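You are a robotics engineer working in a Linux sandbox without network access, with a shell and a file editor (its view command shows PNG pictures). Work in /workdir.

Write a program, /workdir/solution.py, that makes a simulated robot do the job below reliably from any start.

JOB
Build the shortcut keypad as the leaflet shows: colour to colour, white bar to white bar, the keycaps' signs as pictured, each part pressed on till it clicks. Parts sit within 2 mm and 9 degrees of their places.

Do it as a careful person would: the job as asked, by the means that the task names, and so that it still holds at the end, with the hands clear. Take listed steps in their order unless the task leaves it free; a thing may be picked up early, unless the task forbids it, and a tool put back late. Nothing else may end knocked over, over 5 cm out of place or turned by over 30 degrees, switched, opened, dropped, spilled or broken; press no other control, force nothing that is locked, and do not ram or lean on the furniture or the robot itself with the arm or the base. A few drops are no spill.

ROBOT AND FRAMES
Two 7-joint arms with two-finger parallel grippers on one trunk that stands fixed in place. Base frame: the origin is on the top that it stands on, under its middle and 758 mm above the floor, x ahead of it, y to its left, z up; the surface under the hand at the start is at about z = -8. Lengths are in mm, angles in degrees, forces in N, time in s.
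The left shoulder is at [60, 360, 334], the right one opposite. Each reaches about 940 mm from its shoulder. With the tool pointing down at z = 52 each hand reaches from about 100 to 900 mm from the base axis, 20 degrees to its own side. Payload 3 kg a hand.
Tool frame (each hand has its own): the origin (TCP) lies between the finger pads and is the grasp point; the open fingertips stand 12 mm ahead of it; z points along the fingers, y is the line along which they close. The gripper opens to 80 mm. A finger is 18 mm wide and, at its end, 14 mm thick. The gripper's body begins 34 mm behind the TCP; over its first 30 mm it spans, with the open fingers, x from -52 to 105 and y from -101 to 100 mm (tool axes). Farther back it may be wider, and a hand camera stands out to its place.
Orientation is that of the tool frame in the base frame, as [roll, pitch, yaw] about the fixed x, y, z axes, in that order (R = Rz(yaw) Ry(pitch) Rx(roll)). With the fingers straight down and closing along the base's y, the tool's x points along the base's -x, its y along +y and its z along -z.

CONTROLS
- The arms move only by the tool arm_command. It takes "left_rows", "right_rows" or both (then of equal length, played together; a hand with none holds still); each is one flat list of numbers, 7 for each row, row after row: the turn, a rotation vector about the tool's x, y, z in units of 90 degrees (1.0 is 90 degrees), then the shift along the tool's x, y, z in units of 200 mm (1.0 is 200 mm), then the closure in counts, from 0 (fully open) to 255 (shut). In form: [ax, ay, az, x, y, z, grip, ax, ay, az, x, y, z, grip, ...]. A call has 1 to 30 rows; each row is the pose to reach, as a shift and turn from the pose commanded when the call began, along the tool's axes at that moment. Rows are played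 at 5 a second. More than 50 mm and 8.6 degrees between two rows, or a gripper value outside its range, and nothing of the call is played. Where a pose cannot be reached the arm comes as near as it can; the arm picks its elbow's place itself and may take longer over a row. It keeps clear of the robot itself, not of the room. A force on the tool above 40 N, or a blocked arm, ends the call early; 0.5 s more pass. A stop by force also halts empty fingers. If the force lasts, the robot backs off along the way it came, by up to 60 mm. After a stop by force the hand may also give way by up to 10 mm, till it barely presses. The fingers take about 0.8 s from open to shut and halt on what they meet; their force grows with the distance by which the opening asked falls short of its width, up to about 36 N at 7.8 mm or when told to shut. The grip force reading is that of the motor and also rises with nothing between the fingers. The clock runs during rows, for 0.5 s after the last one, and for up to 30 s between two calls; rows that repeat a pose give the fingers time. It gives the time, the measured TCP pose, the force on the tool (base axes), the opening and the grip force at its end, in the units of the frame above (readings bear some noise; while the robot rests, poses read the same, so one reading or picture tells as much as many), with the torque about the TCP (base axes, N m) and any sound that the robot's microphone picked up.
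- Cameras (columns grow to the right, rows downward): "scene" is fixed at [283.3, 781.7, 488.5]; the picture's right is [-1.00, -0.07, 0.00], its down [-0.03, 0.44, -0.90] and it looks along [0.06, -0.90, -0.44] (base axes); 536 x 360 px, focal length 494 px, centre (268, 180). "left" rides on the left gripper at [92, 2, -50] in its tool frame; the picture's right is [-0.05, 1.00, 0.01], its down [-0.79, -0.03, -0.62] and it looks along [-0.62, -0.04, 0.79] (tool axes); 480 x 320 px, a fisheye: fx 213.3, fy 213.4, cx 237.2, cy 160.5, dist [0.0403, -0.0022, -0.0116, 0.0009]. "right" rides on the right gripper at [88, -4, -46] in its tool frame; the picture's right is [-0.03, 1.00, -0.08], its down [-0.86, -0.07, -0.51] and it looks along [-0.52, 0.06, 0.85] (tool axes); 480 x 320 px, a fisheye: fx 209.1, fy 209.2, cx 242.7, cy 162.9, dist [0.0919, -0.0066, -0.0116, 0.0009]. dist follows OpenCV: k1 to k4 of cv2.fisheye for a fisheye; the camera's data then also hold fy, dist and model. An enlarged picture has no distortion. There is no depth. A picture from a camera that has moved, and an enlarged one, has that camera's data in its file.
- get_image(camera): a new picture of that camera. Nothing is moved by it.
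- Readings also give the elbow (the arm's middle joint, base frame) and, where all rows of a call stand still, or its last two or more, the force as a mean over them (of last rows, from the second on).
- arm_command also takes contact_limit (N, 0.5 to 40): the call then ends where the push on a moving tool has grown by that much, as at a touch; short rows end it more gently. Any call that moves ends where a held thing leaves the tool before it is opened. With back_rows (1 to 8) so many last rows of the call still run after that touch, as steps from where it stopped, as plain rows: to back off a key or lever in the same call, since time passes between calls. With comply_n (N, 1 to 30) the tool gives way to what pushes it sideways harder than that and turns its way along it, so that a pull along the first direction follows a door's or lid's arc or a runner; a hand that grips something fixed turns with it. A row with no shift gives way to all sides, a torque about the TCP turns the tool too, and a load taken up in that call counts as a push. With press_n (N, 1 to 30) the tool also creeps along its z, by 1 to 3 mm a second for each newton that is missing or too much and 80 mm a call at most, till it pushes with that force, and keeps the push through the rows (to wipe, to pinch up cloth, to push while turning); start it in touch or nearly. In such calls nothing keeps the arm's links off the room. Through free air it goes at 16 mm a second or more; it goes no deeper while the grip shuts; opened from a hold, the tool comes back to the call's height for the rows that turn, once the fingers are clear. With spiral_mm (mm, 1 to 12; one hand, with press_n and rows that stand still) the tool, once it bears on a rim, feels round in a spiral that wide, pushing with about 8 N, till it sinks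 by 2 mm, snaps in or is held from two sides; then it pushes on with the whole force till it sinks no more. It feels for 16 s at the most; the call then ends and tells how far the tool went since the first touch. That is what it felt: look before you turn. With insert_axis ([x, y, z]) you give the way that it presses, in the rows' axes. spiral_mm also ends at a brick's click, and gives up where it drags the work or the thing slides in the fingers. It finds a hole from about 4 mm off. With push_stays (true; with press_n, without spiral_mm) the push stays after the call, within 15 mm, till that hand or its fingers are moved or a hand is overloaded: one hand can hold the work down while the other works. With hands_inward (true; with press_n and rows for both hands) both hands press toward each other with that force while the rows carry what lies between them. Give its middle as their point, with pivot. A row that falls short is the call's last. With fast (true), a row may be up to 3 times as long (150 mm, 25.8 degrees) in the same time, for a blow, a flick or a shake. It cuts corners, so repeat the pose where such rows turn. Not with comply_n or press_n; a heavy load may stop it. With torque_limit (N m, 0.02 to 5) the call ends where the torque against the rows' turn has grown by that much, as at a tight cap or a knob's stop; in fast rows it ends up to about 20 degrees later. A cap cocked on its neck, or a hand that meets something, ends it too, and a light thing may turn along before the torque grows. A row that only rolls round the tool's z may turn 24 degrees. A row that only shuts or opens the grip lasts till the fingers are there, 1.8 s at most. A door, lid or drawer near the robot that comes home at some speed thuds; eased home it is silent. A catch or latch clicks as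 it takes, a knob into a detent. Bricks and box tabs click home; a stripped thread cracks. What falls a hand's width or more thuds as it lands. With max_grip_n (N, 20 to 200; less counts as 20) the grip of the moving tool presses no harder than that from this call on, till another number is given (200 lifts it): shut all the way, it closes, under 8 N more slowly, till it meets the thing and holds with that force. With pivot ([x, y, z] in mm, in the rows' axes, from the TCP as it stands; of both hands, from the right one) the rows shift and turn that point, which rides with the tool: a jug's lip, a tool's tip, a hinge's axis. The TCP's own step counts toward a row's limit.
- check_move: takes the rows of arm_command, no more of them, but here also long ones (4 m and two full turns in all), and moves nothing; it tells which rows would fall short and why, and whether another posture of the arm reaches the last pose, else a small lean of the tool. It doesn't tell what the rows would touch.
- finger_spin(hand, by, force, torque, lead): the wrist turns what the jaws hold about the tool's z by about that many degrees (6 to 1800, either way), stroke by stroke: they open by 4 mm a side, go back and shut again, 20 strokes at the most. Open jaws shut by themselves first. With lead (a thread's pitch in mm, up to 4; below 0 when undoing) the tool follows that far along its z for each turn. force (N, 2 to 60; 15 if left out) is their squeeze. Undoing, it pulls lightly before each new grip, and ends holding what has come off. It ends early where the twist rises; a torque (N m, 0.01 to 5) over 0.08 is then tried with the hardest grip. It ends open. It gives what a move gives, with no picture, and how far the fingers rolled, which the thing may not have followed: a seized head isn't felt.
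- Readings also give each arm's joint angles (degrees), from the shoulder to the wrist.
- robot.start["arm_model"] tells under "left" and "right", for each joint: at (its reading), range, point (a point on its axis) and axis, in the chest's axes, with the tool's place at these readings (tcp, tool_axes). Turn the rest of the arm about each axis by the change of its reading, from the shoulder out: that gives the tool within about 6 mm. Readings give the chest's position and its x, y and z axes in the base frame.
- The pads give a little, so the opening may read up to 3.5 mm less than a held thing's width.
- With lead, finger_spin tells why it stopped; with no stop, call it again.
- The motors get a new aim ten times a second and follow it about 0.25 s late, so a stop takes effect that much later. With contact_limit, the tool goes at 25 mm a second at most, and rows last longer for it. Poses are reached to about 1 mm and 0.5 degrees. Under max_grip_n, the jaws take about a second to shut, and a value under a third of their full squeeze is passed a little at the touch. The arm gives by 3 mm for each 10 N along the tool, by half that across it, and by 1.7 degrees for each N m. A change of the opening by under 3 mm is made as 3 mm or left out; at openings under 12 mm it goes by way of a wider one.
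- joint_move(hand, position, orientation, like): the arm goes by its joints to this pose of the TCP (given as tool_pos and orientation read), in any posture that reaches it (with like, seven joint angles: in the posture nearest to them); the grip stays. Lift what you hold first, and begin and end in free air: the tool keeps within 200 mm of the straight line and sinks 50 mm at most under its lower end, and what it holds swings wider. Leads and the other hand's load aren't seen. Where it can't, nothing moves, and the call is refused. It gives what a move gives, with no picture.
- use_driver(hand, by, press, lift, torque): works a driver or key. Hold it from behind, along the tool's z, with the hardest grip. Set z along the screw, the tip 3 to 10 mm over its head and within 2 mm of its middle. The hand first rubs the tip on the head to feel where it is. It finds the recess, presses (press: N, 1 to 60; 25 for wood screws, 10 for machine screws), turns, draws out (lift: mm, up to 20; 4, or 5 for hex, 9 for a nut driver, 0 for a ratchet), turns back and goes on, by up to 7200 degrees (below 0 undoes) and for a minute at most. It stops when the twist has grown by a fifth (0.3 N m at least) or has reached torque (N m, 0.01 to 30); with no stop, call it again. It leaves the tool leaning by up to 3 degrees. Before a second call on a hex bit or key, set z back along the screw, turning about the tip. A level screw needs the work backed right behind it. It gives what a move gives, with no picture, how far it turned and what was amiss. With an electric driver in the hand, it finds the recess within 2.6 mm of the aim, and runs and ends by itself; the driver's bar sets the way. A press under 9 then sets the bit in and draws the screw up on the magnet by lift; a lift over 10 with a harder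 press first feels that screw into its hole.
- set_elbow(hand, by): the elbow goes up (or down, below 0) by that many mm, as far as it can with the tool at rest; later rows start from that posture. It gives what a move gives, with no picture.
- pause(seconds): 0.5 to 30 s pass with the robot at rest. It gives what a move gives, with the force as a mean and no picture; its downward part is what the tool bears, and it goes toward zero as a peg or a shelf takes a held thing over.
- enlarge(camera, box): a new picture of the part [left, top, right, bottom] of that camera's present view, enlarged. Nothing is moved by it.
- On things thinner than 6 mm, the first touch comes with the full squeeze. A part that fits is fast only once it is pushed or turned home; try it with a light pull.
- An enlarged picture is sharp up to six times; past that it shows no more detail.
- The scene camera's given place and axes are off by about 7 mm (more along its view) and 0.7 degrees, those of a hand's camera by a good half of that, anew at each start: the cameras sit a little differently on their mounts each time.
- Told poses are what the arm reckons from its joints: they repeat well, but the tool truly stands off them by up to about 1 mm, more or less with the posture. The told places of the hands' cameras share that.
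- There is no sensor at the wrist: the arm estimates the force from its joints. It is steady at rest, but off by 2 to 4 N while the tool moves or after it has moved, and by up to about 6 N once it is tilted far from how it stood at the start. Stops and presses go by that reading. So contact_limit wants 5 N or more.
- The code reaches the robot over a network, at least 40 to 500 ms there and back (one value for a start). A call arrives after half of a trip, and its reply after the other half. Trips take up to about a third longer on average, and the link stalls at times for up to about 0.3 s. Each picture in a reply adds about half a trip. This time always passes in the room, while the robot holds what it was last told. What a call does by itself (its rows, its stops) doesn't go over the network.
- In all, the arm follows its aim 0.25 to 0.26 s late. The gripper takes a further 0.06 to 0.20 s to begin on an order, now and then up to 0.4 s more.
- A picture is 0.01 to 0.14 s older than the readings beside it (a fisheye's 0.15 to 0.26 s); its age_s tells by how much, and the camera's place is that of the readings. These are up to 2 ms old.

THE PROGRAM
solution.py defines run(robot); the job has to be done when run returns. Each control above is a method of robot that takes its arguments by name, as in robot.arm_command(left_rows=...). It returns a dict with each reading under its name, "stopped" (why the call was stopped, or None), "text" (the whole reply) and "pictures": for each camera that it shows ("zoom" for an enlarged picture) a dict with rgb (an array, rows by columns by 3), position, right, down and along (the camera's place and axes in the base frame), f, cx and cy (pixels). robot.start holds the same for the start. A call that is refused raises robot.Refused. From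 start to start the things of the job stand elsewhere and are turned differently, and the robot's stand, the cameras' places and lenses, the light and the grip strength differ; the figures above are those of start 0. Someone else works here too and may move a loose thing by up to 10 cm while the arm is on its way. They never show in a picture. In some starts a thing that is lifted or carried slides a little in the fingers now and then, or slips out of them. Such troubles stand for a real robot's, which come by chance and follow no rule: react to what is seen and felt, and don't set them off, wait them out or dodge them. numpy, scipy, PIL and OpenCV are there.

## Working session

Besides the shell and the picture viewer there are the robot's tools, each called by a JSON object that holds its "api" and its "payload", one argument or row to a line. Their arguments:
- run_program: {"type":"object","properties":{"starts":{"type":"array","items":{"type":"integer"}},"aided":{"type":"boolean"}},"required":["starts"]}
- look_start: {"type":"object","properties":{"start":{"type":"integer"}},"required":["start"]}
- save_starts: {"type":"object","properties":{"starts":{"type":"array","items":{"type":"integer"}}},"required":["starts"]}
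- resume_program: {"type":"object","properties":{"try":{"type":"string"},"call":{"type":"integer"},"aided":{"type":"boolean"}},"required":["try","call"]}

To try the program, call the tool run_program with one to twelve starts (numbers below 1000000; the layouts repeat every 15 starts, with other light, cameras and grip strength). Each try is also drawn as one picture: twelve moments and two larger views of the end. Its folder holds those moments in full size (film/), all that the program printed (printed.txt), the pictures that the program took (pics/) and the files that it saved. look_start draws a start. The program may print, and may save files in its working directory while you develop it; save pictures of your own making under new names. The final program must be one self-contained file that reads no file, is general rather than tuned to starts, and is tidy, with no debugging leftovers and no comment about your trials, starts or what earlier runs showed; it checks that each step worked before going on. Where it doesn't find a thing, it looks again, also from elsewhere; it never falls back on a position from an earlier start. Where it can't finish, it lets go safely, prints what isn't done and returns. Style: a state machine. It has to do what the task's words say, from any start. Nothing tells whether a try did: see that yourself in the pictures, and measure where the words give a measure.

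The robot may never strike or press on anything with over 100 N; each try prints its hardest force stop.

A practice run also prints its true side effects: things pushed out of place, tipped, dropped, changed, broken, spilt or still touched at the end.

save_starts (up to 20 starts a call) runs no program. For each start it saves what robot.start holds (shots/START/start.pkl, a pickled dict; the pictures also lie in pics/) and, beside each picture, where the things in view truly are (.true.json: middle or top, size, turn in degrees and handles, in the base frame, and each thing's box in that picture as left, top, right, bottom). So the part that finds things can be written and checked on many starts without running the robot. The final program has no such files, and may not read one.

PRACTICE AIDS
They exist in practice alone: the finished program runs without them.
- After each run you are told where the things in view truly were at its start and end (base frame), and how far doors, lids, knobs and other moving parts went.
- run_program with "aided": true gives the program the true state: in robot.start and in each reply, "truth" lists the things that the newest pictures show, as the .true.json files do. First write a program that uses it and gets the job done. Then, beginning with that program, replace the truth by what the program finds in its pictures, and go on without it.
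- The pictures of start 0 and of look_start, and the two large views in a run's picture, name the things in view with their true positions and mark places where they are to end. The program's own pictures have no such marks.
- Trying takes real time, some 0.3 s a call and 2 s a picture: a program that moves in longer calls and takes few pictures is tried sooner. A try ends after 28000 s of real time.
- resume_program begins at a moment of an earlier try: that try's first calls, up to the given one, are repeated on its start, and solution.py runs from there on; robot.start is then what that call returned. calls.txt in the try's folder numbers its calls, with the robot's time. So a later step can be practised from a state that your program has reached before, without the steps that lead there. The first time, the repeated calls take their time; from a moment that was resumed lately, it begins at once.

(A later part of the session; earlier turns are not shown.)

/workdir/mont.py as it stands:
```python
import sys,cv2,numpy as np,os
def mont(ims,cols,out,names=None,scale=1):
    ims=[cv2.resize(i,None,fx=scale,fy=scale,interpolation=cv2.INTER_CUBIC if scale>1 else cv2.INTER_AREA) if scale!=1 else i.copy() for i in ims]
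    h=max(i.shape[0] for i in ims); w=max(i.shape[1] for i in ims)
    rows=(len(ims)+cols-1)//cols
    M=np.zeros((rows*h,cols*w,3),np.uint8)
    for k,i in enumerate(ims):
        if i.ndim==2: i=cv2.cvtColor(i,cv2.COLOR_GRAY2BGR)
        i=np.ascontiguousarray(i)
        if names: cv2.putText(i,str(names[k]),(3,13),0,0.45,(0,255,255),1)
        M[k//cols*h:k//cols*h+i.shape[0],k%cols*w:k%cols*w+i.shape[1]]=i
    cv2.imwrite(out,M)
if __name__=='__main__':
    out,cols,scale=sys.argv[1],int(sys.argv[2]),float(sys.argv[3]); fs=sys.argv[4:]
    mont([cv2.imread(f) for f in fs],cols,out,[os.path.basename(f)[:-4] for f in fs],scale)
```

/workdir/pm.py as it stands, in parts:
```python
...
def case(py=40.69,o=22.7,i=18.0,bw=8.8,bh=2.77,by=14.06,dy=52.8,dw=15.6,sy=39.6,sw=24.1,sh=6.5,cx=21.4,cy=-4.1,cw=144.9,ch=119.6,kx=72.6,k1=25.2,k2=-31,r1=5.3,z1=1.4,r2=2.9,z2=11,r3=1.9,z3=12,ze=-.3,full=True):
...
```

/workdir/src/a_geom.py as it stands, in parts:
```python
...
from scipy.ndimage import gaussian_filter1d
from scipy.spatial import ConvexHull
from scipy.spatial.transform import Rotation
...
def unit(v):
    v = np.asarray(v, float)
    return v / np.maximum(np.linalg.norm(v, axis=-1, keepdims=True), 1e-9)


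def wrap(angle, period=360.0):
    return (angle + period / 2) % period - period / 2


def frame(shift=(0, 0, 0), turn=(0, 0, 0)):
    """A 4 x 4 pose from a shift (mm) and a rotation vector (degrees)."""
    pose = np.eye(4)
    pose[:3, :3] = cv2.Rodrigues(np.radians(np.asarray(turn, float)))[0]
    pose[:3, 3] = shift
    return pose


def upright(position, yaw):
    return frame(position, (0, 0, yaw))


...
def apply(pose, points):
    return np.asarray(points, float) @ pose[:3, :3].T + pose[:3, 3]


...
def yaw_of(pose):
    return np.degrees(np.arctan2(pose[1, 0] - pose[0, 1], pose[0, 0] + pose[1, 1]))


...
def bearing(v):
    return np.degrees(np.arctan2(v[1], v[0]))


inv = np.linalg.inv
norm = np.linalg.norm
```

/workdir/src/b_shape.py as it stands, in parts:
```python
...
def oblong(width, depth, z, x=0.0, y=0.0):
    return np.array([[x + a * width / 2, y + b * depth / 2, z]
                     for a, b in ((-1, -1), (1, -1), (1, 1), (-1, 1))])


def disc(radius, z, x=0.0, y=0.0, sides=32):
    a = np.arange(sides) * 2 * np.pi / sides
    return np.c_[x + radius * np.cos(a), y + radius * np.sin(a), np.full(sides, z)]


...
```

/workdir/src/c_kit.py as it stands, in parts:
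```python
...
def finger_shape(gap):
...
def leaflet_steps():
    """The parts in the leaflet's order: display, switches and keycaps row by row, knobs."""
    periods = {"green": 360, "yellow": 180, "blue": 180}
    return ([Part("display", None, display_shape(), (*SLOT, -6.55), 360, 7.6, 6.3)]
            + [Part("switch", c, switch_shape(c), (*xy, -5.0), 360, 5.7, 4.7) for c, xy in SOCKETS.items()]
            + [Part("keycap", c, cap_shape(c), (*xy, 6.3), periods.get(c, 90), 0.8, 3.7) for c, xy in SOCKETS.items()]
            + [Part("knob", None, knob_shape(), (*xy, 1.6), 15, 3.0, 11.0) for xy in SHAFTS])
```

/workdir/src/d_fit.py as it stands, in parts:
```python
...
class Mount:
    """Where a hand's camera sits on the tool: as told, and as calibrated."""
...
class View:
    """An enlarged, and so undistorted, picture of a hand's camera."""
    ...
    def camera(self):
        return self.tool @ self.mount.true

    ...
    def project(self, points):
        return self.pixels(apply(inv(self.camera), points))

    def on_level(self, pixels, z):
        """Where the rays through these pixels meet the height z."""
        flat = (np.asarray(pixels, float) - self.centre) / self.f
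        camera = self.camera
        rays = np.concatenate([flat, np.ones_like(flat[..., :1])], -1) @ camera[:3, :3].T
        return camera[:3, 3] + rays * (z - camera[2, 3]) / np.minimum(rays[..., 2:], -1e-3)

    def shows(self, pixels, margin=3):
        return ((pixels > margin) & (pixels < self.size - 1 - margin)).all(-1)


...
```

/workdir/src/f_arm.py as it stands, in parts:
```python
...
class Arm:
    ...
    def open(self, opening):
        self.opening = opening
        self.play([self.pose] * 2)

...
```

View /workdir/v/a.png

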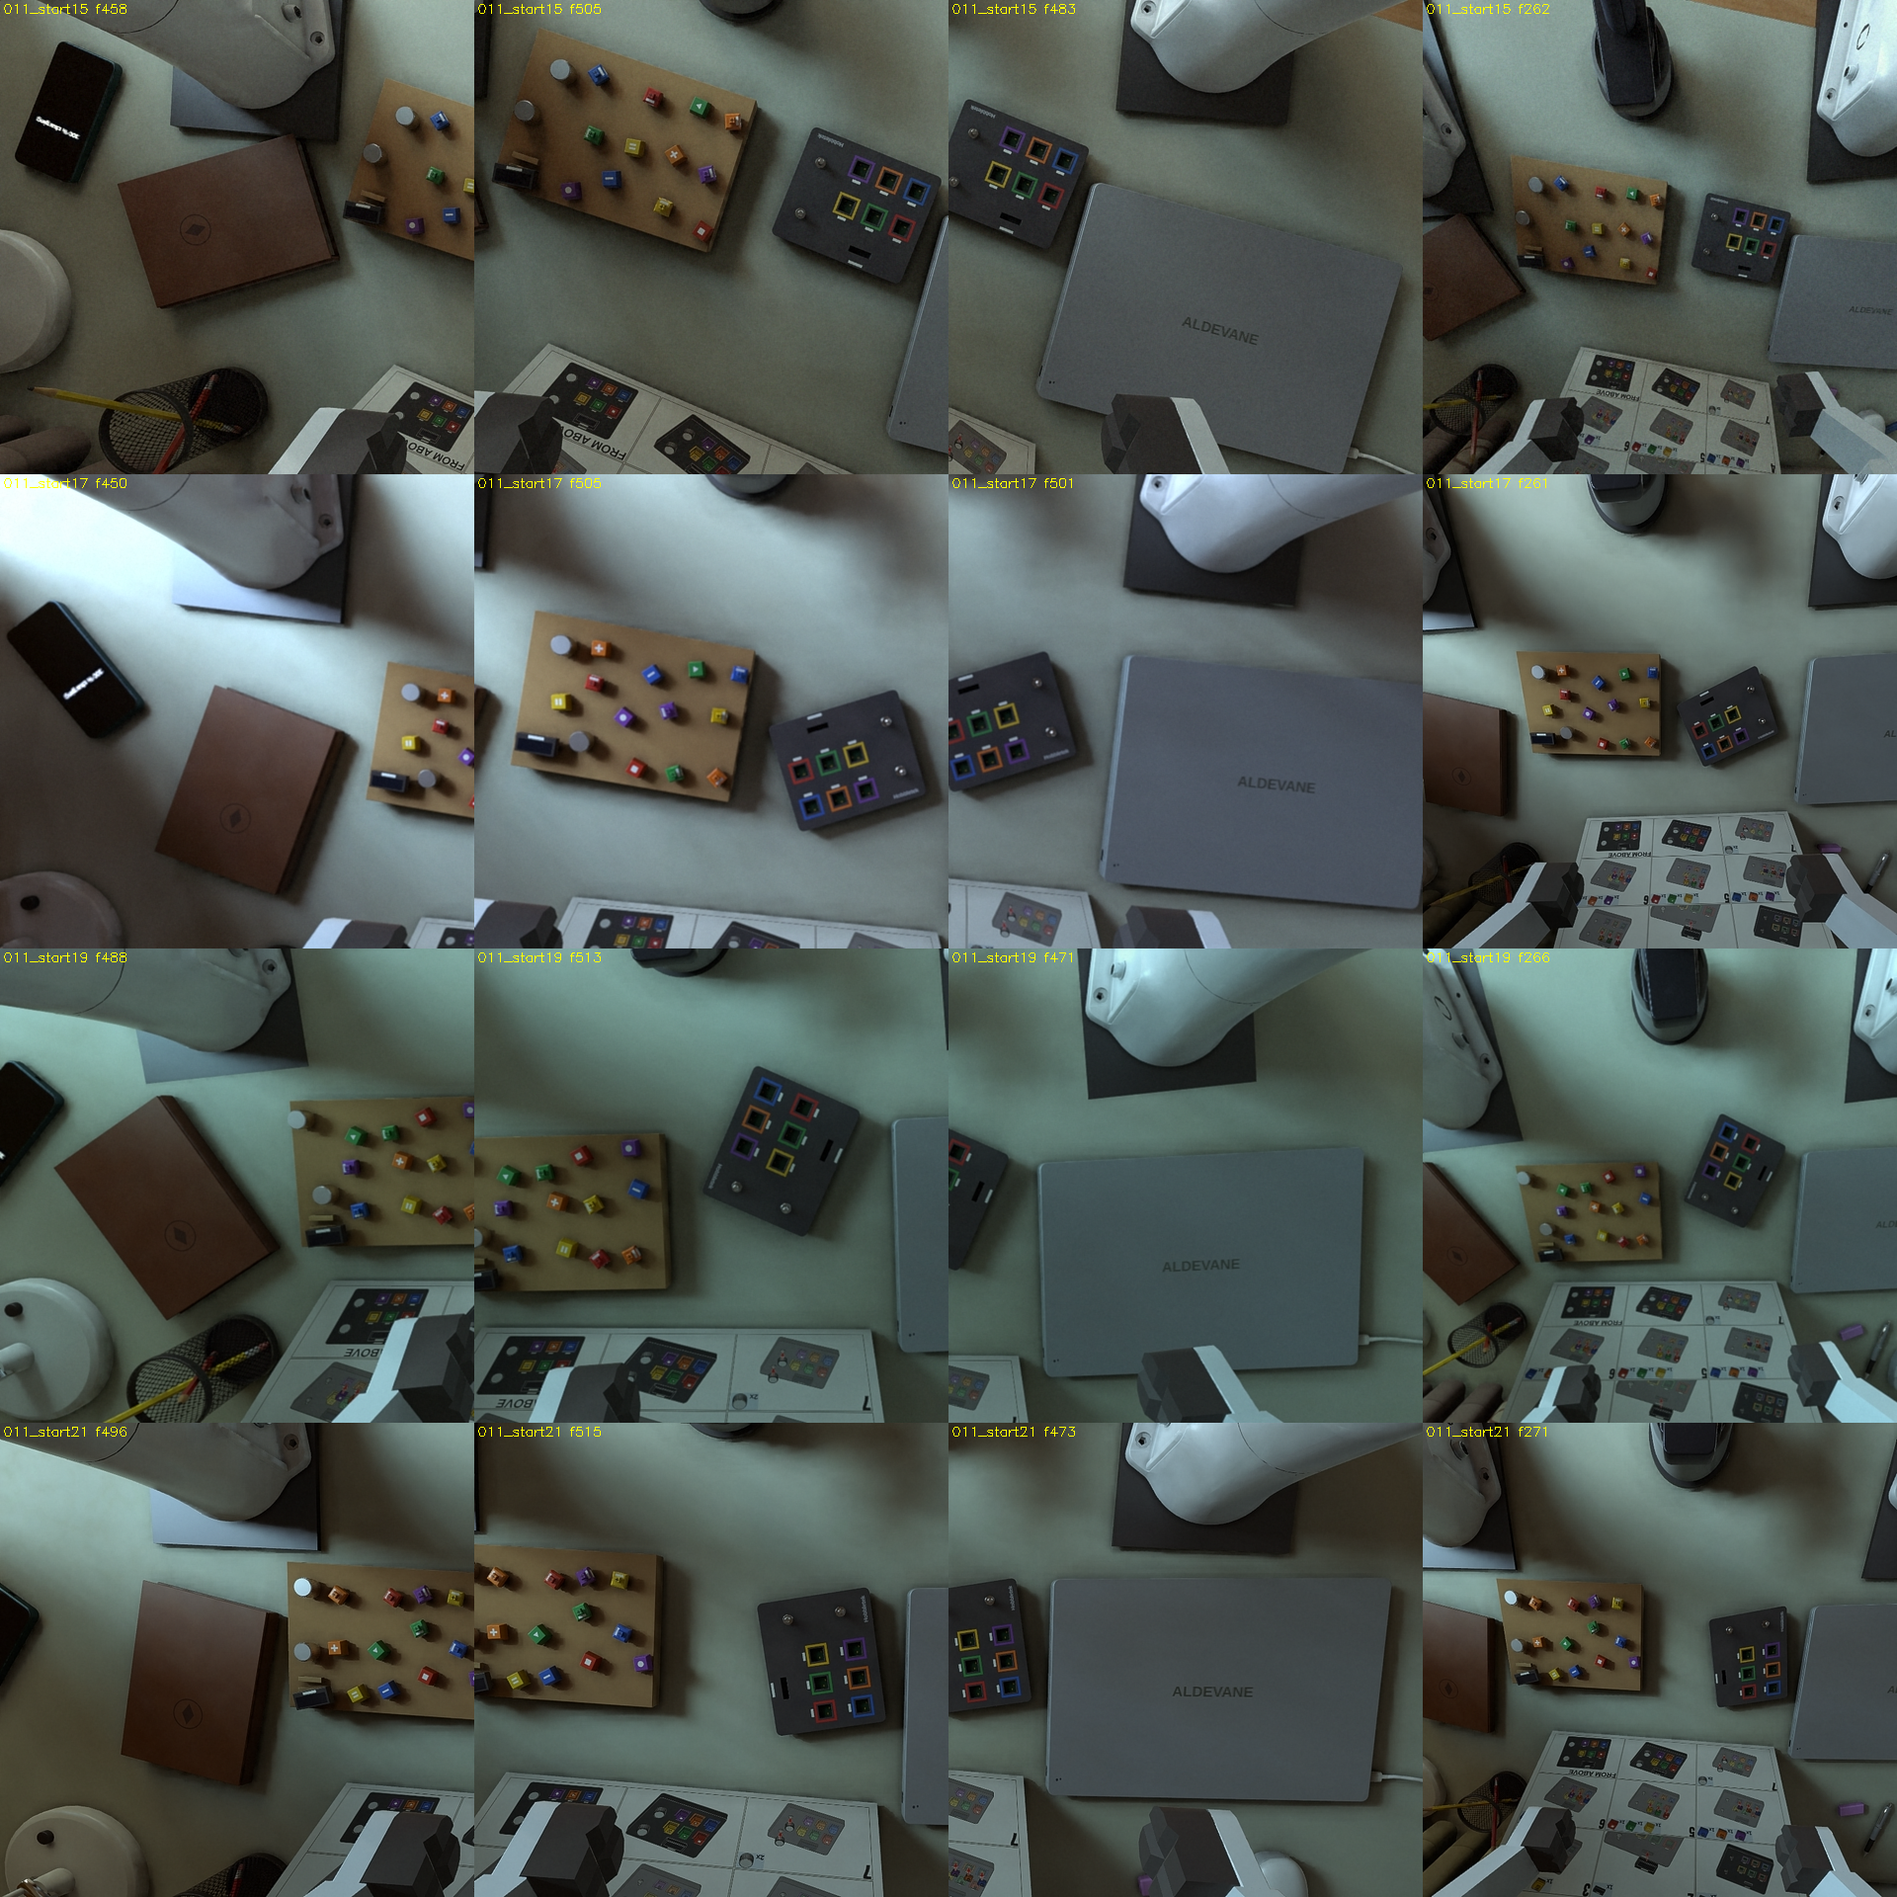

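```bash
cd /workdir && cat > off.py <<'E'
import glob,pickle,time
for _f in sorted(glob.glob('src/[a-f]_*.py')): exec(open(_f).read())
from mont import mont
np.set_printoptions(precision=2,suppress=True,linewidth=200)
def surveys():
    for f in sorted(glob.glob('runs/01[01]_start*/views.pkl')):
        D=pickle.load(open(f,'rb')); M={k:Mount(v) for k,v in D['told'].items()}
        V={}
        for v in D['V']: V.setdefault(v['tag'],[]).append(View(v['pic'],M[v['side']],v['gap']))
        yield f.split('/')[1],V,D['T']
E
cat > t3.py <<'E'
from off import *
B=np.array([[2,-1,-1],[0,1,-1.]]); B=unit(B)
for c in SOCKETS: v=B@np.log(np.add(PAINT[c],20.)); print(c,round(bearing(v)),norm(v).round(2))
for n,V,T in surveys():
  for v in V['board']+V['wide'][1:2]:
    ch=v.log@B.T; med=np.median(ch.reshape(-1,2),0); s=f'{n} {med} '
    for c in list(SOCKETS)+['knob','display']:
        for k,t in T.items():
            if c in k:
                u=v.project(np.array(t['centre'])+np.vstack([disc(r,0) for r in (2,4,5,6)])).round().astype(int)
                if not v.shows(u).all(): continue
                m=np.median(ch[u[:,1],u[:,0]],0)-med; s+=f'{c[0]}{bearing(m):4.0f} {norm(m)*100:3.0f} '
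    print(s)
E
python t3.py
```

```text
yellow 55 1.03
green 135 0.64
red -6 0.9
purple -89 0.56
orange 33 0.89
blue -151 0.95
010_start3 [-0.04 -0.03] y  48  74 y  52  88 g 126  35 g 128  41 r  -4  58 r   6  81 p -88  42 p -87  47 o  23  51 o  33  80 b-143  62 b-137  56 k-122   5 k  -6   4 d   5   4 
010_start3 [-0.13 -0.05] 
010_start9 [-0.03  0.01] y  50  84 y  52  68 g 137  39 g 143  44 r   2  72 r   3  75 p -85  44 p -94  46 o  28  71 o  31  63 b-139  63 b-140  66 k-135  12 k-129   7 d-104  11 
010_start9 [-0.06 -0.01] y  43  37 y  45  50 g  61  23 g 107  25 r  10  27 r  13  43 p -66  26 p -76  18 o  28  49 o  31  62 b-134  27 b-127  27 k -98   3 k -68   4 d-100   8 
011_start15 [-0.01  0.07] y  48  64 y  52  60 g 129  35 g 149  40 r  -1  67 r   5  67 p -92  40 p -75  37 o  29  57 o  33  60 b-141  59 b-137  58 k-125   7 k -41   4 d -94   7 
011_start15 [0.01 0.07] y  44  69 y  50  62 g 123  31 g 141  33 r  -1  55 r   6  64 p -87  34 p -72  35 o  23  54 o  31  61 b-136  49 b-133  47 k -28   4 k  15  15 d -53   9 
011_start16 [-0.04  0.02] y  51  73 y  49  64 g 138  34 g 136  45 r   5  70 r  -2  57 p -84  47 p -87  43 o  32  74 o  29  74 b-137  56 b-139  48 k-108   7 k -72   4 d-103  12 
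011_start16 [-0.07  0.01] 
011_start17 [-0.05  0.04] y  33  45 y  47  86 g  90  19 g 131  33 r   5  60 r   9  80 p -62  34 p -63  29 o  24  53 o  31  82 b-132  36 b-135  59 k -34   5 k-103   7 d-120  22 
011_start17 [-0.08 -0.01] y  47  67 y  51  83 g 104  16 g 126  33 r   1  60 r  10  80 p -77  43 p -79  45 o  27  72 o  29  67 b-131  46 b-134  54 k -26   6 k-116   8 d-120   9 
011_start18 [-0.11  0.  ] y  51  62 y  53  75 g 136  25 g 139  37 r   4  56 r   4  54 p -84  41 p -84  35 o  26  47 o  32  58 b-138  58 b-135  57 k-114   6 k -93   4 d-101  11 
011_start18 [-0.14 -0.01] 
011_start19 [-0.07  0.08] y  47  53 y  52  77 g  87  23 g  95  25 r   1  44 r  10  44 p -84  37 p -15  18 o  26  38 o  30  62 b-133  50 b-126  31 k-130   8 k-111   6 d-109   8 
011_start19 [-0.12  0.05] y  47  68 y  52  86 g  95  24 g 106  27 r   4  47 r  15  54 p -73  29 p -54  26 o  26  41 o  29  69 b-132  44 b-130  48 
011_start20 [-0.    0.02] y  50 105 y  48  95 g 115  31 g 138  48 r  10  86 r   9  84 p -79  49 p -84  56 o  32  87 o  33  90 b-139  71 b-138  67 k-105   6 k -77   5 d -87  11 
011_start20 [-0.07 -0.01] y  51  91 y  51  76 g 121  35 g 131  38 r  11  80 r  10  71 p -78  47 p -80  39 o  29  65 o  33  75 b-137  62 b-137  62 k-129  10 k-115   8 d -81  10 
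011_start21 [0.01 0.08] y  53  93 y  56  78 g 144  40 g 151  53 r   9  79 r   8  74 p -88  52 p -91  58 o  33  79 o  36  72 b-140  75 b-143  87 k-140  14 k-121   8 d-116  18 
011_start21 [-0.06  0.05] y  50  79 y  51  71 g  93  17 g 120  28 r  13  59 r  10  71 p -69  39 p -78  34 o  27  57 o  29  61 b-132  53 b-133  53 
011_start22 [-0.05  0.03] y  52  70 y  52  82 g 138  45 g 139  53 r   4  62 r  -6  74 p -87  49 p -95  54 o  31  65 o  29  80 b-137  66 b-146  79 k-134  12 k-131  10 d-123  20 
011_start22 [-0.08  0.01] y  45  50 y  49  80 g 131  41 g 132  47 r   3  57 r  -3  76 p -79  44 p -89  44 o  23  59 o  27  74 b-134  54 b-141  57 k-129   8 k-128   8 d-113  21 
011_start23 [0.03 0.01] y  48  76 y  51  71 g 129  43 g 124  39 r  -5  70 r  -5  69 p -89  53 p -83  41 o  21  70 o  26  74 b-140  59 b-144  77 k-103   5 k -83   5 d-123  15 
011_start23 [-0.02 -0.03] y  45  65 g 119  40 g 114  37 r   1  65 r  -1  65 p -80  42 p -69  29 o  24  70 o  27  71 b-134  41 b-139  58 k  13   8 k  11  10 
```

```bash
cd /workdir && cat > src/e_spot.py <<'E'


# ---------------------------------------------------------------- spotting things from far

CHROMA = unit([[2, -1, -1], [0, 1, -1]]).T.astype(np.float32)


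def chroma_of(colour):
    return 0.8 * np.log(np.add(PAINT[colour], 20.0)) @ CHROMA


def blurred(image, sigma):
    return cv2.GaussianBlur(image, (0, 0), sigma)


class TopView:
    """A view redrawn as seen from straight above, true to size at the height z."""

    GRAIN = 2.0

    def __init__(self, view, z):
        middle = view.on_level(view.centre, z)[:2]
        corners = view.on_level(view.size * oblong(1, 1, 0, 0.5, 0.5)[:, :2], z)[:, :2].clip(middle - 350, middle + 350)
        x, y = np.meshgrid(*(np.arange(low, high, self.GRAIN) for low, high in zip(corners.min(0), corners.max(0))))
        self.places = np.dstack([x, y, np.full_like(x, z)])
        pixels = view.project(self.places).astype(np.float32)
        smooth = blurred(view.log, 0.4 * self.GRAIN * view.f / (view.camera[2, 3] - z))
        self.log = cv2.remap(smooth, pixels, None, cv2.INTER_LINEAR, borderMode=cv2.BORDER_REPLICATE)
        self.chroma = self.log @ CHROMA - np.median(view.log @ CHROMA, axis=(0, 1)).clip(-0.12, 0.08)
        self.valid = view.shows(pixels)

    def moved(self, image, offset):
        """At each place, what the image holds this far (mm) from it."""
        warp = np.c_[np.eye(2), -np.rint(offset[:2] / self.GRAIN)]
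        return cv2.warpAffine(image, warp, image.shape[1::-1], flags=cv2.INTER_NEAREST, borderMode=cv2.BORDER_REPLICATE)

    def peaks(self, score, least):
        score = (score * self.valid).astype(np.float32)
        return list(zip(*np.nonzero((score >= cv2.dilate(score, np.ones((15, 15)))) & (score > least))))

    def cases(self):
        """(score, pose) wherever the six colours lie as on the case."""
        wanted = np.array([unit(chroma_of(colour)) for colour in SOCKETS])
        wanted = ((wanted - wanted.mean(0)) / norm(wanted - wanted.mean(0))).astype(np.float32)
        chroma, yaws, scores = blurred(self.chroma, 6 / self.GRAIN), range(0, 360, 5), []
        for yaw in yaws:
            seen = np.array([self.moved(chroma, apply(upright((0, 0, 0), yaw), (*xy, 0))) for xy in SOCKETS.values()])
            seen -= seen.mean(0)
            scores.append(np.einsum("kijc,kc->ij", seen, wanted) / np.sqrt(np.einsum("kijc,kijc->ij", seen, seen) + 0.02))
        best, which = np.max(scores, 0), np.argmax(scores, 0)
        return [(best[at], upright(self.places[at], yaws[which[at]])) for at in self.peaks(best, 0.55)]

    def parts(self, part):
        """(score, pose) wherever a patch of the part's colour and size stands out."""
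        chroma, log = blurred(self.chroma, 3 / self.GRAIN), blurred(self.log, 2.5 / self.GRAIN)
        if part.colour:
            paint = chroma_of(part.colour)
            likeness = np.exp(-(chroma @ (unit(paint)[::-1] * (1, -1)) / 0.17) ** 2)
            likeness *= np.clip(chroma @ paint / (0.8 * paint @ paint), 0, 1) ** 2
        else:
            likeness = np.exp(-(norm(chroma - (-0.03, -0.06), axis=2) / 0.2) ** 2)
        steps = [norm(self.moved(log, offset) - log, axis=2) for offset in disc(part.extent[0] / 2 + 6, 0, sides=12)]
        apart = np.sort(steps, axis=0)[:4].mean(0)
        score = likeness * apart / (apart + 0.3)
        return [(score[at], frame(self.places[at])) for at in self.peaks(score, 0.08)]


def stereo_points(views):
    """Points on the edges of whatever stands about, by matching views from different places."""
    greys, masks = [], []
    for view in views:
        grey = blurred(view.log.mean(2), 0.8)
        greys.append(grey - blurred(grey, 3))
        mask = np.ones(grey.shape, np.uint8)
        corners = view.pixels(apply(inv(view.mount.true), finger_shape(view.gap).corners))
        for finger in np.split(corners.clip(-5000, 5000).astype(np.int32), 2):
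            cv2.fillConvexPoly(mask, cv2.convexHull(finger), 0)
        masks.append(cv2.erode(mask, np.ones((31, 31))))
    clouds = []
    for view, grey, mask in zip(views, greys, masks):
        texture, eye = blurred(grey ** 2, 2.5), view.camera[2, 3]
        heights = eye - 1 / np.linspace(1 / (eye + 50), 1 / (0.35 * eye), 200)
        square, costs = view.centre + oblong(100, 100, 0)[:, :2], []
        for z in heights:
            misfits = []
            for other, other_grey, other_mask in zip(views, greys, masks):
                if other is not view:
                    warp = cv2.getPerspectiveTransform(np.float32(other.project(view.on_level(square, z))), np.float32(square))
                    seen = cv2.warpPerspective(np.where(other_mask, other_grey, 3), warp, grey.shape[::-1], borderValue=3)
                    misfits.append(np.minimum(blurred((seen - grey) ** 2, 2.5) / (texture + 1e-6), 1))
            costs.append(np.uint8(255 * (np.sum(misfits, 0) - np.max(misfits, 0)) / (len(misfits) - 1)))
        rows, columns = np.nonzero((mask > 0) & (texture > 0.02 ** 2))
        costs = np.array([cost[rows, columns] for cost in costs]).T
        best = costs.argmin(1)
        rival = np.where(abs(np.arange(len(heights)) - best[:, None]) > 4, costs, 255).min(1)
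        sure = (costs.min(1) < 64) & (costs.min(1) < 0.4 * rival)
        clouds.append(view.on_level(np.c_[columns, rows][sure], heights[best[sure], None]))
    points = np.vstack(clouds)
    witnesses = sum(cKDTree(cloud).query(points)[0] < 4 for cloud in clouds if len(cloud))
    return np.unique(np.rint(points[witnesses >= 2] / 3), axis=0) * 3
E
sed -i 's/from scipy.spatial import ConvexHull/from scipy.spatial import ConvexHull, cKDTree/' src/a_geom.py
cat > t3.py <<'E'
from off import *
P=leaflet_steps(); ims=[]
for n,V,T in surveys():
    t0=time.time()
    tops=[TopView(v,15) for v in V['wide']]
    C=sorted([c for t in tops for c in t.cases()],key=lambda c:-c[0]); t=T['keypad case']; g=upright(t['centre'],t['yaw'])@frame((-21.4,4.1,0))
    print(n,[(round(float(s),2),round(norm((p-g)[:2,3])),round(wrap(yaw_of(p)-t['yaw']))) for s,p in C[:4]],round(time.time()-t0,1))
    for tops in ([TopView(v,28) for v in V['wide']],[TopView(v,28) for v in V['board']]):
      s=''
      for p in P[:7]+P[-1:]:
        C=sorted([c for t in tops for c in t.parts(p)],key=lambda c:-c[0])
        C=[c for i,c in enumerate(C) if all(norm((c[1]-d[1])[:2,3])>15 for d in C[:i]) and norm(c[1][:2,3]-T['keypad case']['centre'][:2])>75]
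        rk=[]
        for k,t in T.items():
            if (p.colour or p.kind) in k:
                r=[i for i,c in enumerate(C) if norm(c[1][:2,3]-t['centre'][:2])<16]
                rk.append(r[0] if r else -1)
        s+=f'{p.name[:3]} {sorted(rk)} {C[max(rk)][0]:.2f}/{max([0]+[c[0] for i,c in enumerate(C) if i not in rk]):.2f} '
      print('   ',s)
    t0=time.time(); pts=stereo_points(V['stereo']); print('   stereo',len(pts),round(time.time()-t0,1))
    im=np.zeros((480,600,3),np.uint8); pts=pts[np.argsort(pts[:,2])]
    col=cv2.applyColorMap(np.uint8(np.sqrt(np.clip((pts[:,2]+15)/300,0,1))*255)[:,None],cv2.COLORMAP_JET)[:,0]
    for p,c in zip(pts,col): cv2.circle(im,(int(300+p[1]*.6),int(30+p[0]*.6)),1,c.tolist(),-1)
    ims.append(im)
mont(ims,3,'v/a.png')
E
python t3.py
```

```text
010_start3 [(0.87, 5, -15), (0.87, 5, -15), (0.61, 51, -145), (0.6, 49, -170)] 1.0Traceback (most recent call last):
  File "/workdir/t3.py", line 18, in <module>
    s+=f'{p.name[:3]} {sorted(rk)} {C[max(rk)][0]:.2f}/{max([0]+[c[0] for i,c in enumerate(C) if i not in rk]):.2f} '
                                    ~^^^^^^^^^
IndexError: list index out of range
```

View /workdir/v/a.png

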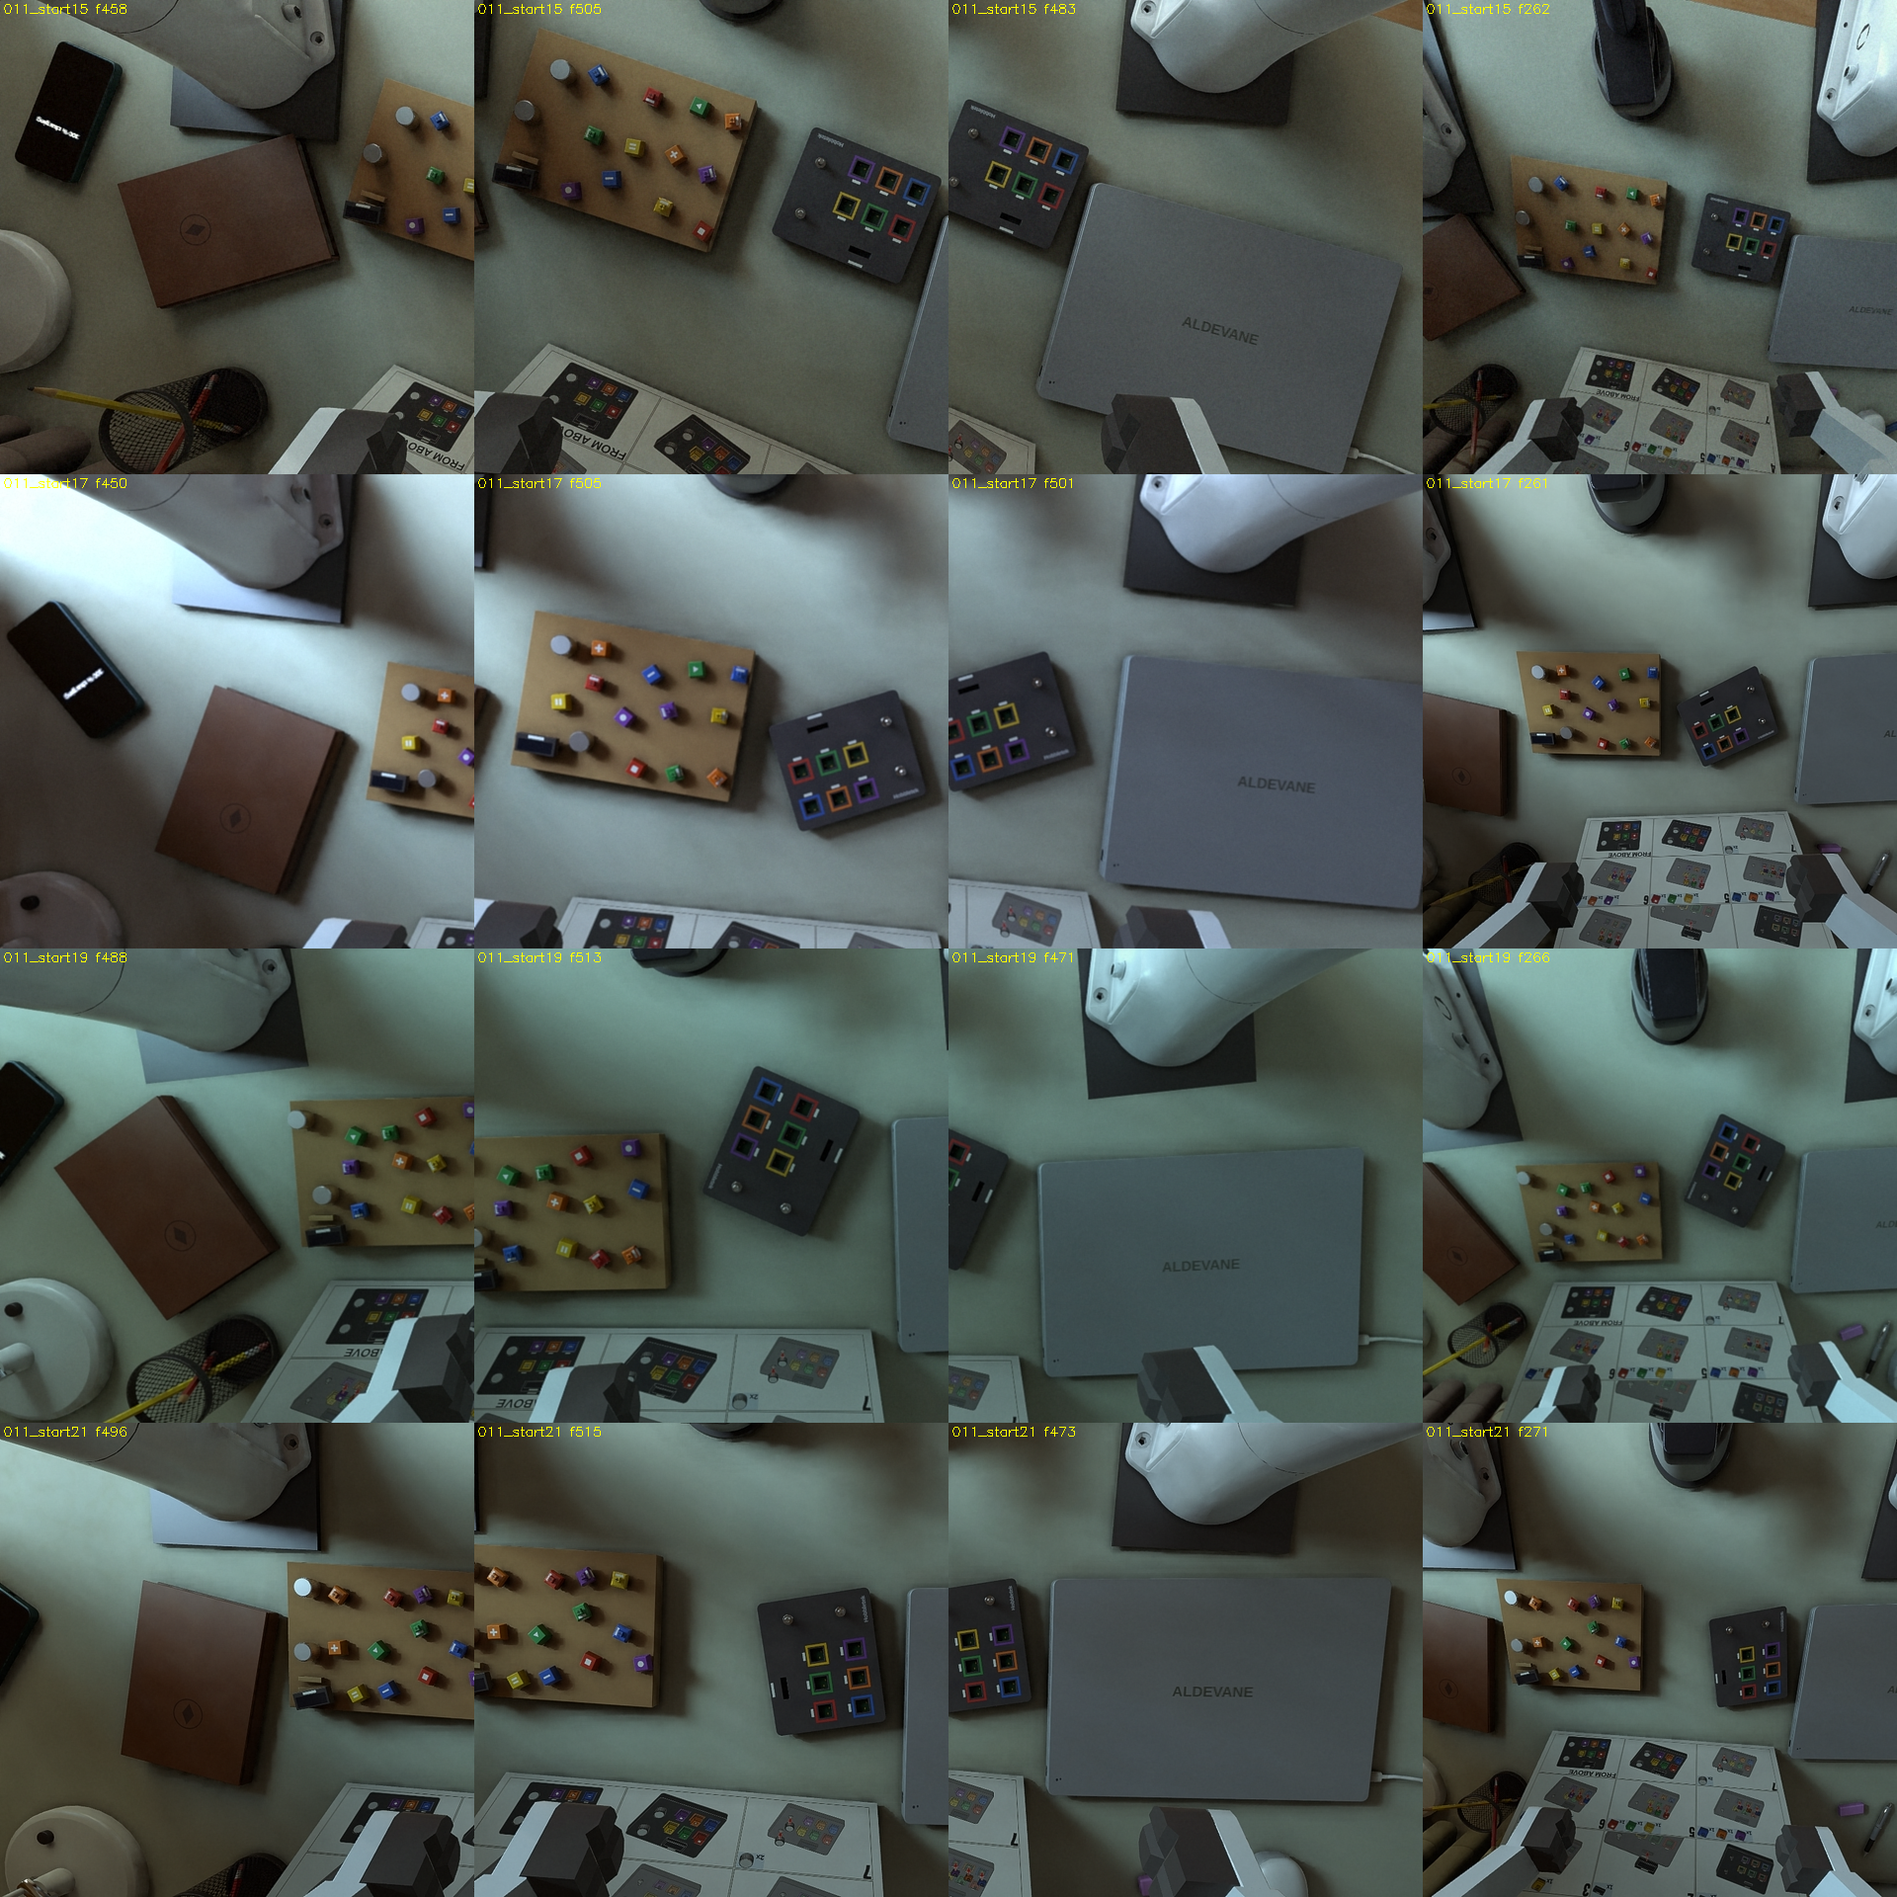

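```bash
cd /workdir && sed -i 's/{C\[max(rk)\]\[0\]:.2f}/{(C[max(rk)][0] if C else 0):.2f}/' t3.py && python t3.py
```

```text
010_start3 [(0.87, 5, -15), (0.87, 5, -15), (0.61, 51, -145), (0.6, 49, -170)] 0.9
    dis [-1] 0.11/0.71 yel [-1, -1] 0.25/0.25 gre [-1, -1] 0.00/0.00 red [-1, -1] 0.00/0.00 pur [-1, -1] 0.12/0.22 ora [-1, -1] 0.15/0.29 blu [-1, -1] 0.00/0.00 kno [-1, -1] 0.08/0.70 
    dis [25] 0.46/0.77 yel [0, 1] 0.55/0.39 gre [0, 1] 0.51/0.24 red [0, 1] 0.32/0.27 pur [0, 1] 0.66/0.41 ora [0, 2] 0.60/0.61 blu [0, 1] 0.53/0.18 kno [15, 34] 0.39/0.75 
   stereo 24053 6.4
010_start9 [(0.94, 11, -13), (0.81, 247, -73), (0.76, 365, -58), (0.75, 367, -63)] 0.9
    dis [5] 0.69/0.77 yel [0, 1] 0.48/0.39 gre [0, 1] 0.43/0.00 red [0, 1] 0.27/0.14 pur [0, 1] 0.55/0.13 ora [1, 2] 0.58/0.66 blu [0, 1] 0.30/0.10 kno [47, 58] 0.49/0.77 
    dis [2] 0.74/0.75 yel [0, 1] 0.54/0.16 gre [0, 1] 0.43/0.00 red [0, 1] 0.39/0.13 pur [0, 1] 0.62/0.12 ora [0, 1] 0.62/0.55 blu [0, 1] 0.41/0.00 kno [4, 10] 0.50/0.77 
   stereo 35717 6.6
011_start15 [(0.92, 7, -18), (0.92, 10, -3), (0.72, 192, -28), (0.72, 307, -93)] 0.9
    dis [1] 0.75/0.75 yel [0, 1] 0.48/0.30 gre [0, 1] 0.33/0.26 red [0, 3] 0.22/0.33 pur [0, 1] 0.36/0.31 ora [0, 3] 0.58/0.67 blu [0, 1] 0.34/0.20 kno [7, 32] 0.56/0.77 
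    dis [0] 0.73/0.68 yel [0, 1] 0.40/0.12 gre [0, 1] 0.35/0.00 red [0, 1] 0.27/0.12 pur [0, 1] 0.28/0.11 ora [0, 3] 0.47/0.54 blu [0, 1] 0.24/0.00 kno [7, 10] 0.52/0.69 
   stereo 25456 6.4
011_start16 [(0.89, 18, 0), (0.89, 13, 0), (0.61, 137, -135), (0.61, 310, -25)] 1.0
    dis [-1] 0.08/0.77 yel [-1, -1] 0.00/0.00 gre [-1, -1] 0.00/0.00 red [-1, -1] 0.00/0.00 pur [-1, -1] 0.16/0.16 ora [-1, -1] 0.11/0.11 blu [-1, -1] 0.36/0.36 kno [-1, -1] 0.08/0.75 
    dis [0] 0.65/0.61 yel [0, 1] 0.39/0.12 gre [0, 1] 0.48/0.00 red [0, 1] 0.43/0.19 pur [0, 1] 0.51/0.11 ora [1, 3] 0.57/0.69 blu [0, 1] 0.39/0.00 kno [9, 14] 0.45/0.65 
   stereo 38655 7.3
011_start17 [(0.93, 9, -8), (0.93, 9, -13), (0.86, 164, -153), (0.78, 341, 22)] 1.0
    dis [3] 0.66/0.74 yel [0, 1] 0.63/0.20 gre [0, 1] 0.38/0.12 red [0, 1] 0.27/0.25 pur [0, 1] 0.58/0.27 ora [1, 3] 0.56/0.81 blu [0, 1] 0.25/0.16 kno [5, 30] 0.53/0.70 
    dis [-1] 0.09/0.72 yel [0, 1] 0.60/0.14 gre [0, 1] 0.56/0.00 red [0, 1] 0.31/0.20 pur [0, 1] 0.65/0.14 ora [1, 2] 0.64/0.81 blu [0, 1] 0.44/0.00 kno [6, 16] 0.45/0.70 
   stereo 38439 7.3
011_start18 [(0.83, 4, -15), (0.83, 3, -15), (0.61, 552, -130), (0.58, 459, 160)] 1.0
    dis [-1] 0.08/0.73 yel [-1, -1] 0.13/0.13 gre [-1, -1] 0.00/0.00 red [-1, -1] 0.00/0.00 pur [-1, -1] 0.10/0.19 ora [-1, -1] 0.09/0.20 blu [-1, -1] 0.00/0.00 kno [-1, -1] 0.08/0.72 
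    dis [3] 0.68/0.73 yel [0, 1] 0.49/0.26 gre [0, 1] 0.29/0.11 red [0, 3] 0.18/0.25 pur [0, 1] 0.43/0.30 ora [0, 1] 0.70/0.58 blu [0, 1] 0.21/0.12 kno [13, 14] 0.50/0.69 
   stereo 46278 7.4
011_start19 [(0.92, 5, 15), (0.82, 188, -115), (0.81, 313, -35), (0.81, 363, -150)] 0.9
    dis [16] 0.66/0.74 yel [0, 1] 0.57/0.37 gre [0, 1] 0.49/0.20 red [0, 2] 0.32/0.36 pur [0, 1] 0.44/0.38 ora [1, 3] 0.57/0.76 blu [0, 1] 0.27/0.16 kno [11, 63] 0.48/0.78 
    dis [2] 0.67/0.70 yel [0, 1] 0.59/0.17 gre [0, 1] 0.45/0.00 red [0, 1] 0.32/0.17 pur [0, 1] 0.67/0.46 ora [0, 1] 0.61/0.61 blu [0, 1] 0.43/0.19 kno [4, 15] 0.48/0.72 
   stereo 40260 6.8
011_start20 [(0.92, 14, -3), (0.92, 6, -13), (0.84, 284, -28), (0.81, 292, 57)] 0.9
    dis [8] 0.69/0.77 yel [0, 1] 0.56/0.38 gre [0, 1] 0.42/0.18 red [2, 3] 0.25/0.35 pur [0, 1] 0.65/0.28 ora [0, 3] 0.69/0.70 blu [0, 1] 0.33/0.17 kno [6, 13] 0.66/0.75 
    dis [1] 0.68/0.74 yel [0, 1] 0.59/0.27 gre [0, 1] 0.58/0.00 red [0, 1] 0.24/0.18 pur [0, 1] 0.65/0.12 ora [0, 3] 0.66/0.72 blu [0, 1] 0.39/0.00 kno [4, 10] 0.48/0.71 
   stereo 33545 7.1
011_start21 [(0.94, 2, 14), (0.94, 1, 14), (0.85, 266, 24), (0.85, 264, 24)] 0.9
    dis [51] 0.55/0.78 yel [0, 1] 0.62/0.46 gre [0, 1] 0.48/0.21 red [0, 2] 0.33/0.33 pur [0, 1] 0.66/0.37 ora [-1, 3] 0.62/0.78 blu [0, 1] 0.45/0.27 kno [44, 59] 0.50/0.78 
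    dis [0] 0.69/0.68 yel [0, 1] 0.66/0.14 gre [0, 1] 0.58/0.00 red [0, 1] 0.27/0.18 pur [0, 1] 0.68/0.14 ora [0, 1] 0.66/0.59 blu [0, 1] 0.45/0.00 kno [8, 11] 0.53/0.71 
   stereo 24027 6.3
011_start22 [(0.92, 4, 14), (0.92, 6, -11), (0.83, 203, 144), (0.83, 205, 144)] 0.8
    dis [10] 0.69/0.80 yel [0, 1] 0.45/0.41 gre [0, 1] 0.55/0.29 red [0, 2] 0.40/0.45 pur [0, 1] 0.61/0.49 ora [1, 3] 0.54/0.75 blu [0, 1] 0.35/0.21 kno [6, 7] 0.70/0.77 
    dis [3] 0.71/0.78 yel [0, 1] 0.61/0.13 gre [0, 1] 0.65/0.00 red [0, 1] 0.37/0.17 pur [0, 1] 0.65/0.14 ora [0, 3] 0.55/0.61 blu [0, 1] 0.47/0.00 kno [8, 12] 0.52/0.74 
   stereo 39724 6.9
011_start23 [(0.92, 7, 11), (0.86, 308, 6), (0.81, 269, -69), (0.8, 271, -69)] 0.9
    dis [5] 0.71/0.77 yel [0, 1] 0.51/0.28 gre [0, 1] 0.59/0.29 red [0, 1] 0.54/0.47 pur [0, 1] 0.61/0.38 ora [1, 5] 0.39/0.68 blu [0, 1] 0.60/0.29 kno [21, 54] 0.44/0.75 
    dis [0] 0.73/0.70 yel [0, 1] 0.46/0.28 gre [0, 1] 0.33/0.28 red [0, 1] 0.54/0.21 pur [0, 1] 0.54/0.45 ora [1, 3] 0.37/0.67 blu [0, 1] 0.60/0.30 kno [0, 1] 0.70/0.69 
   stereo 27207 6.7
```

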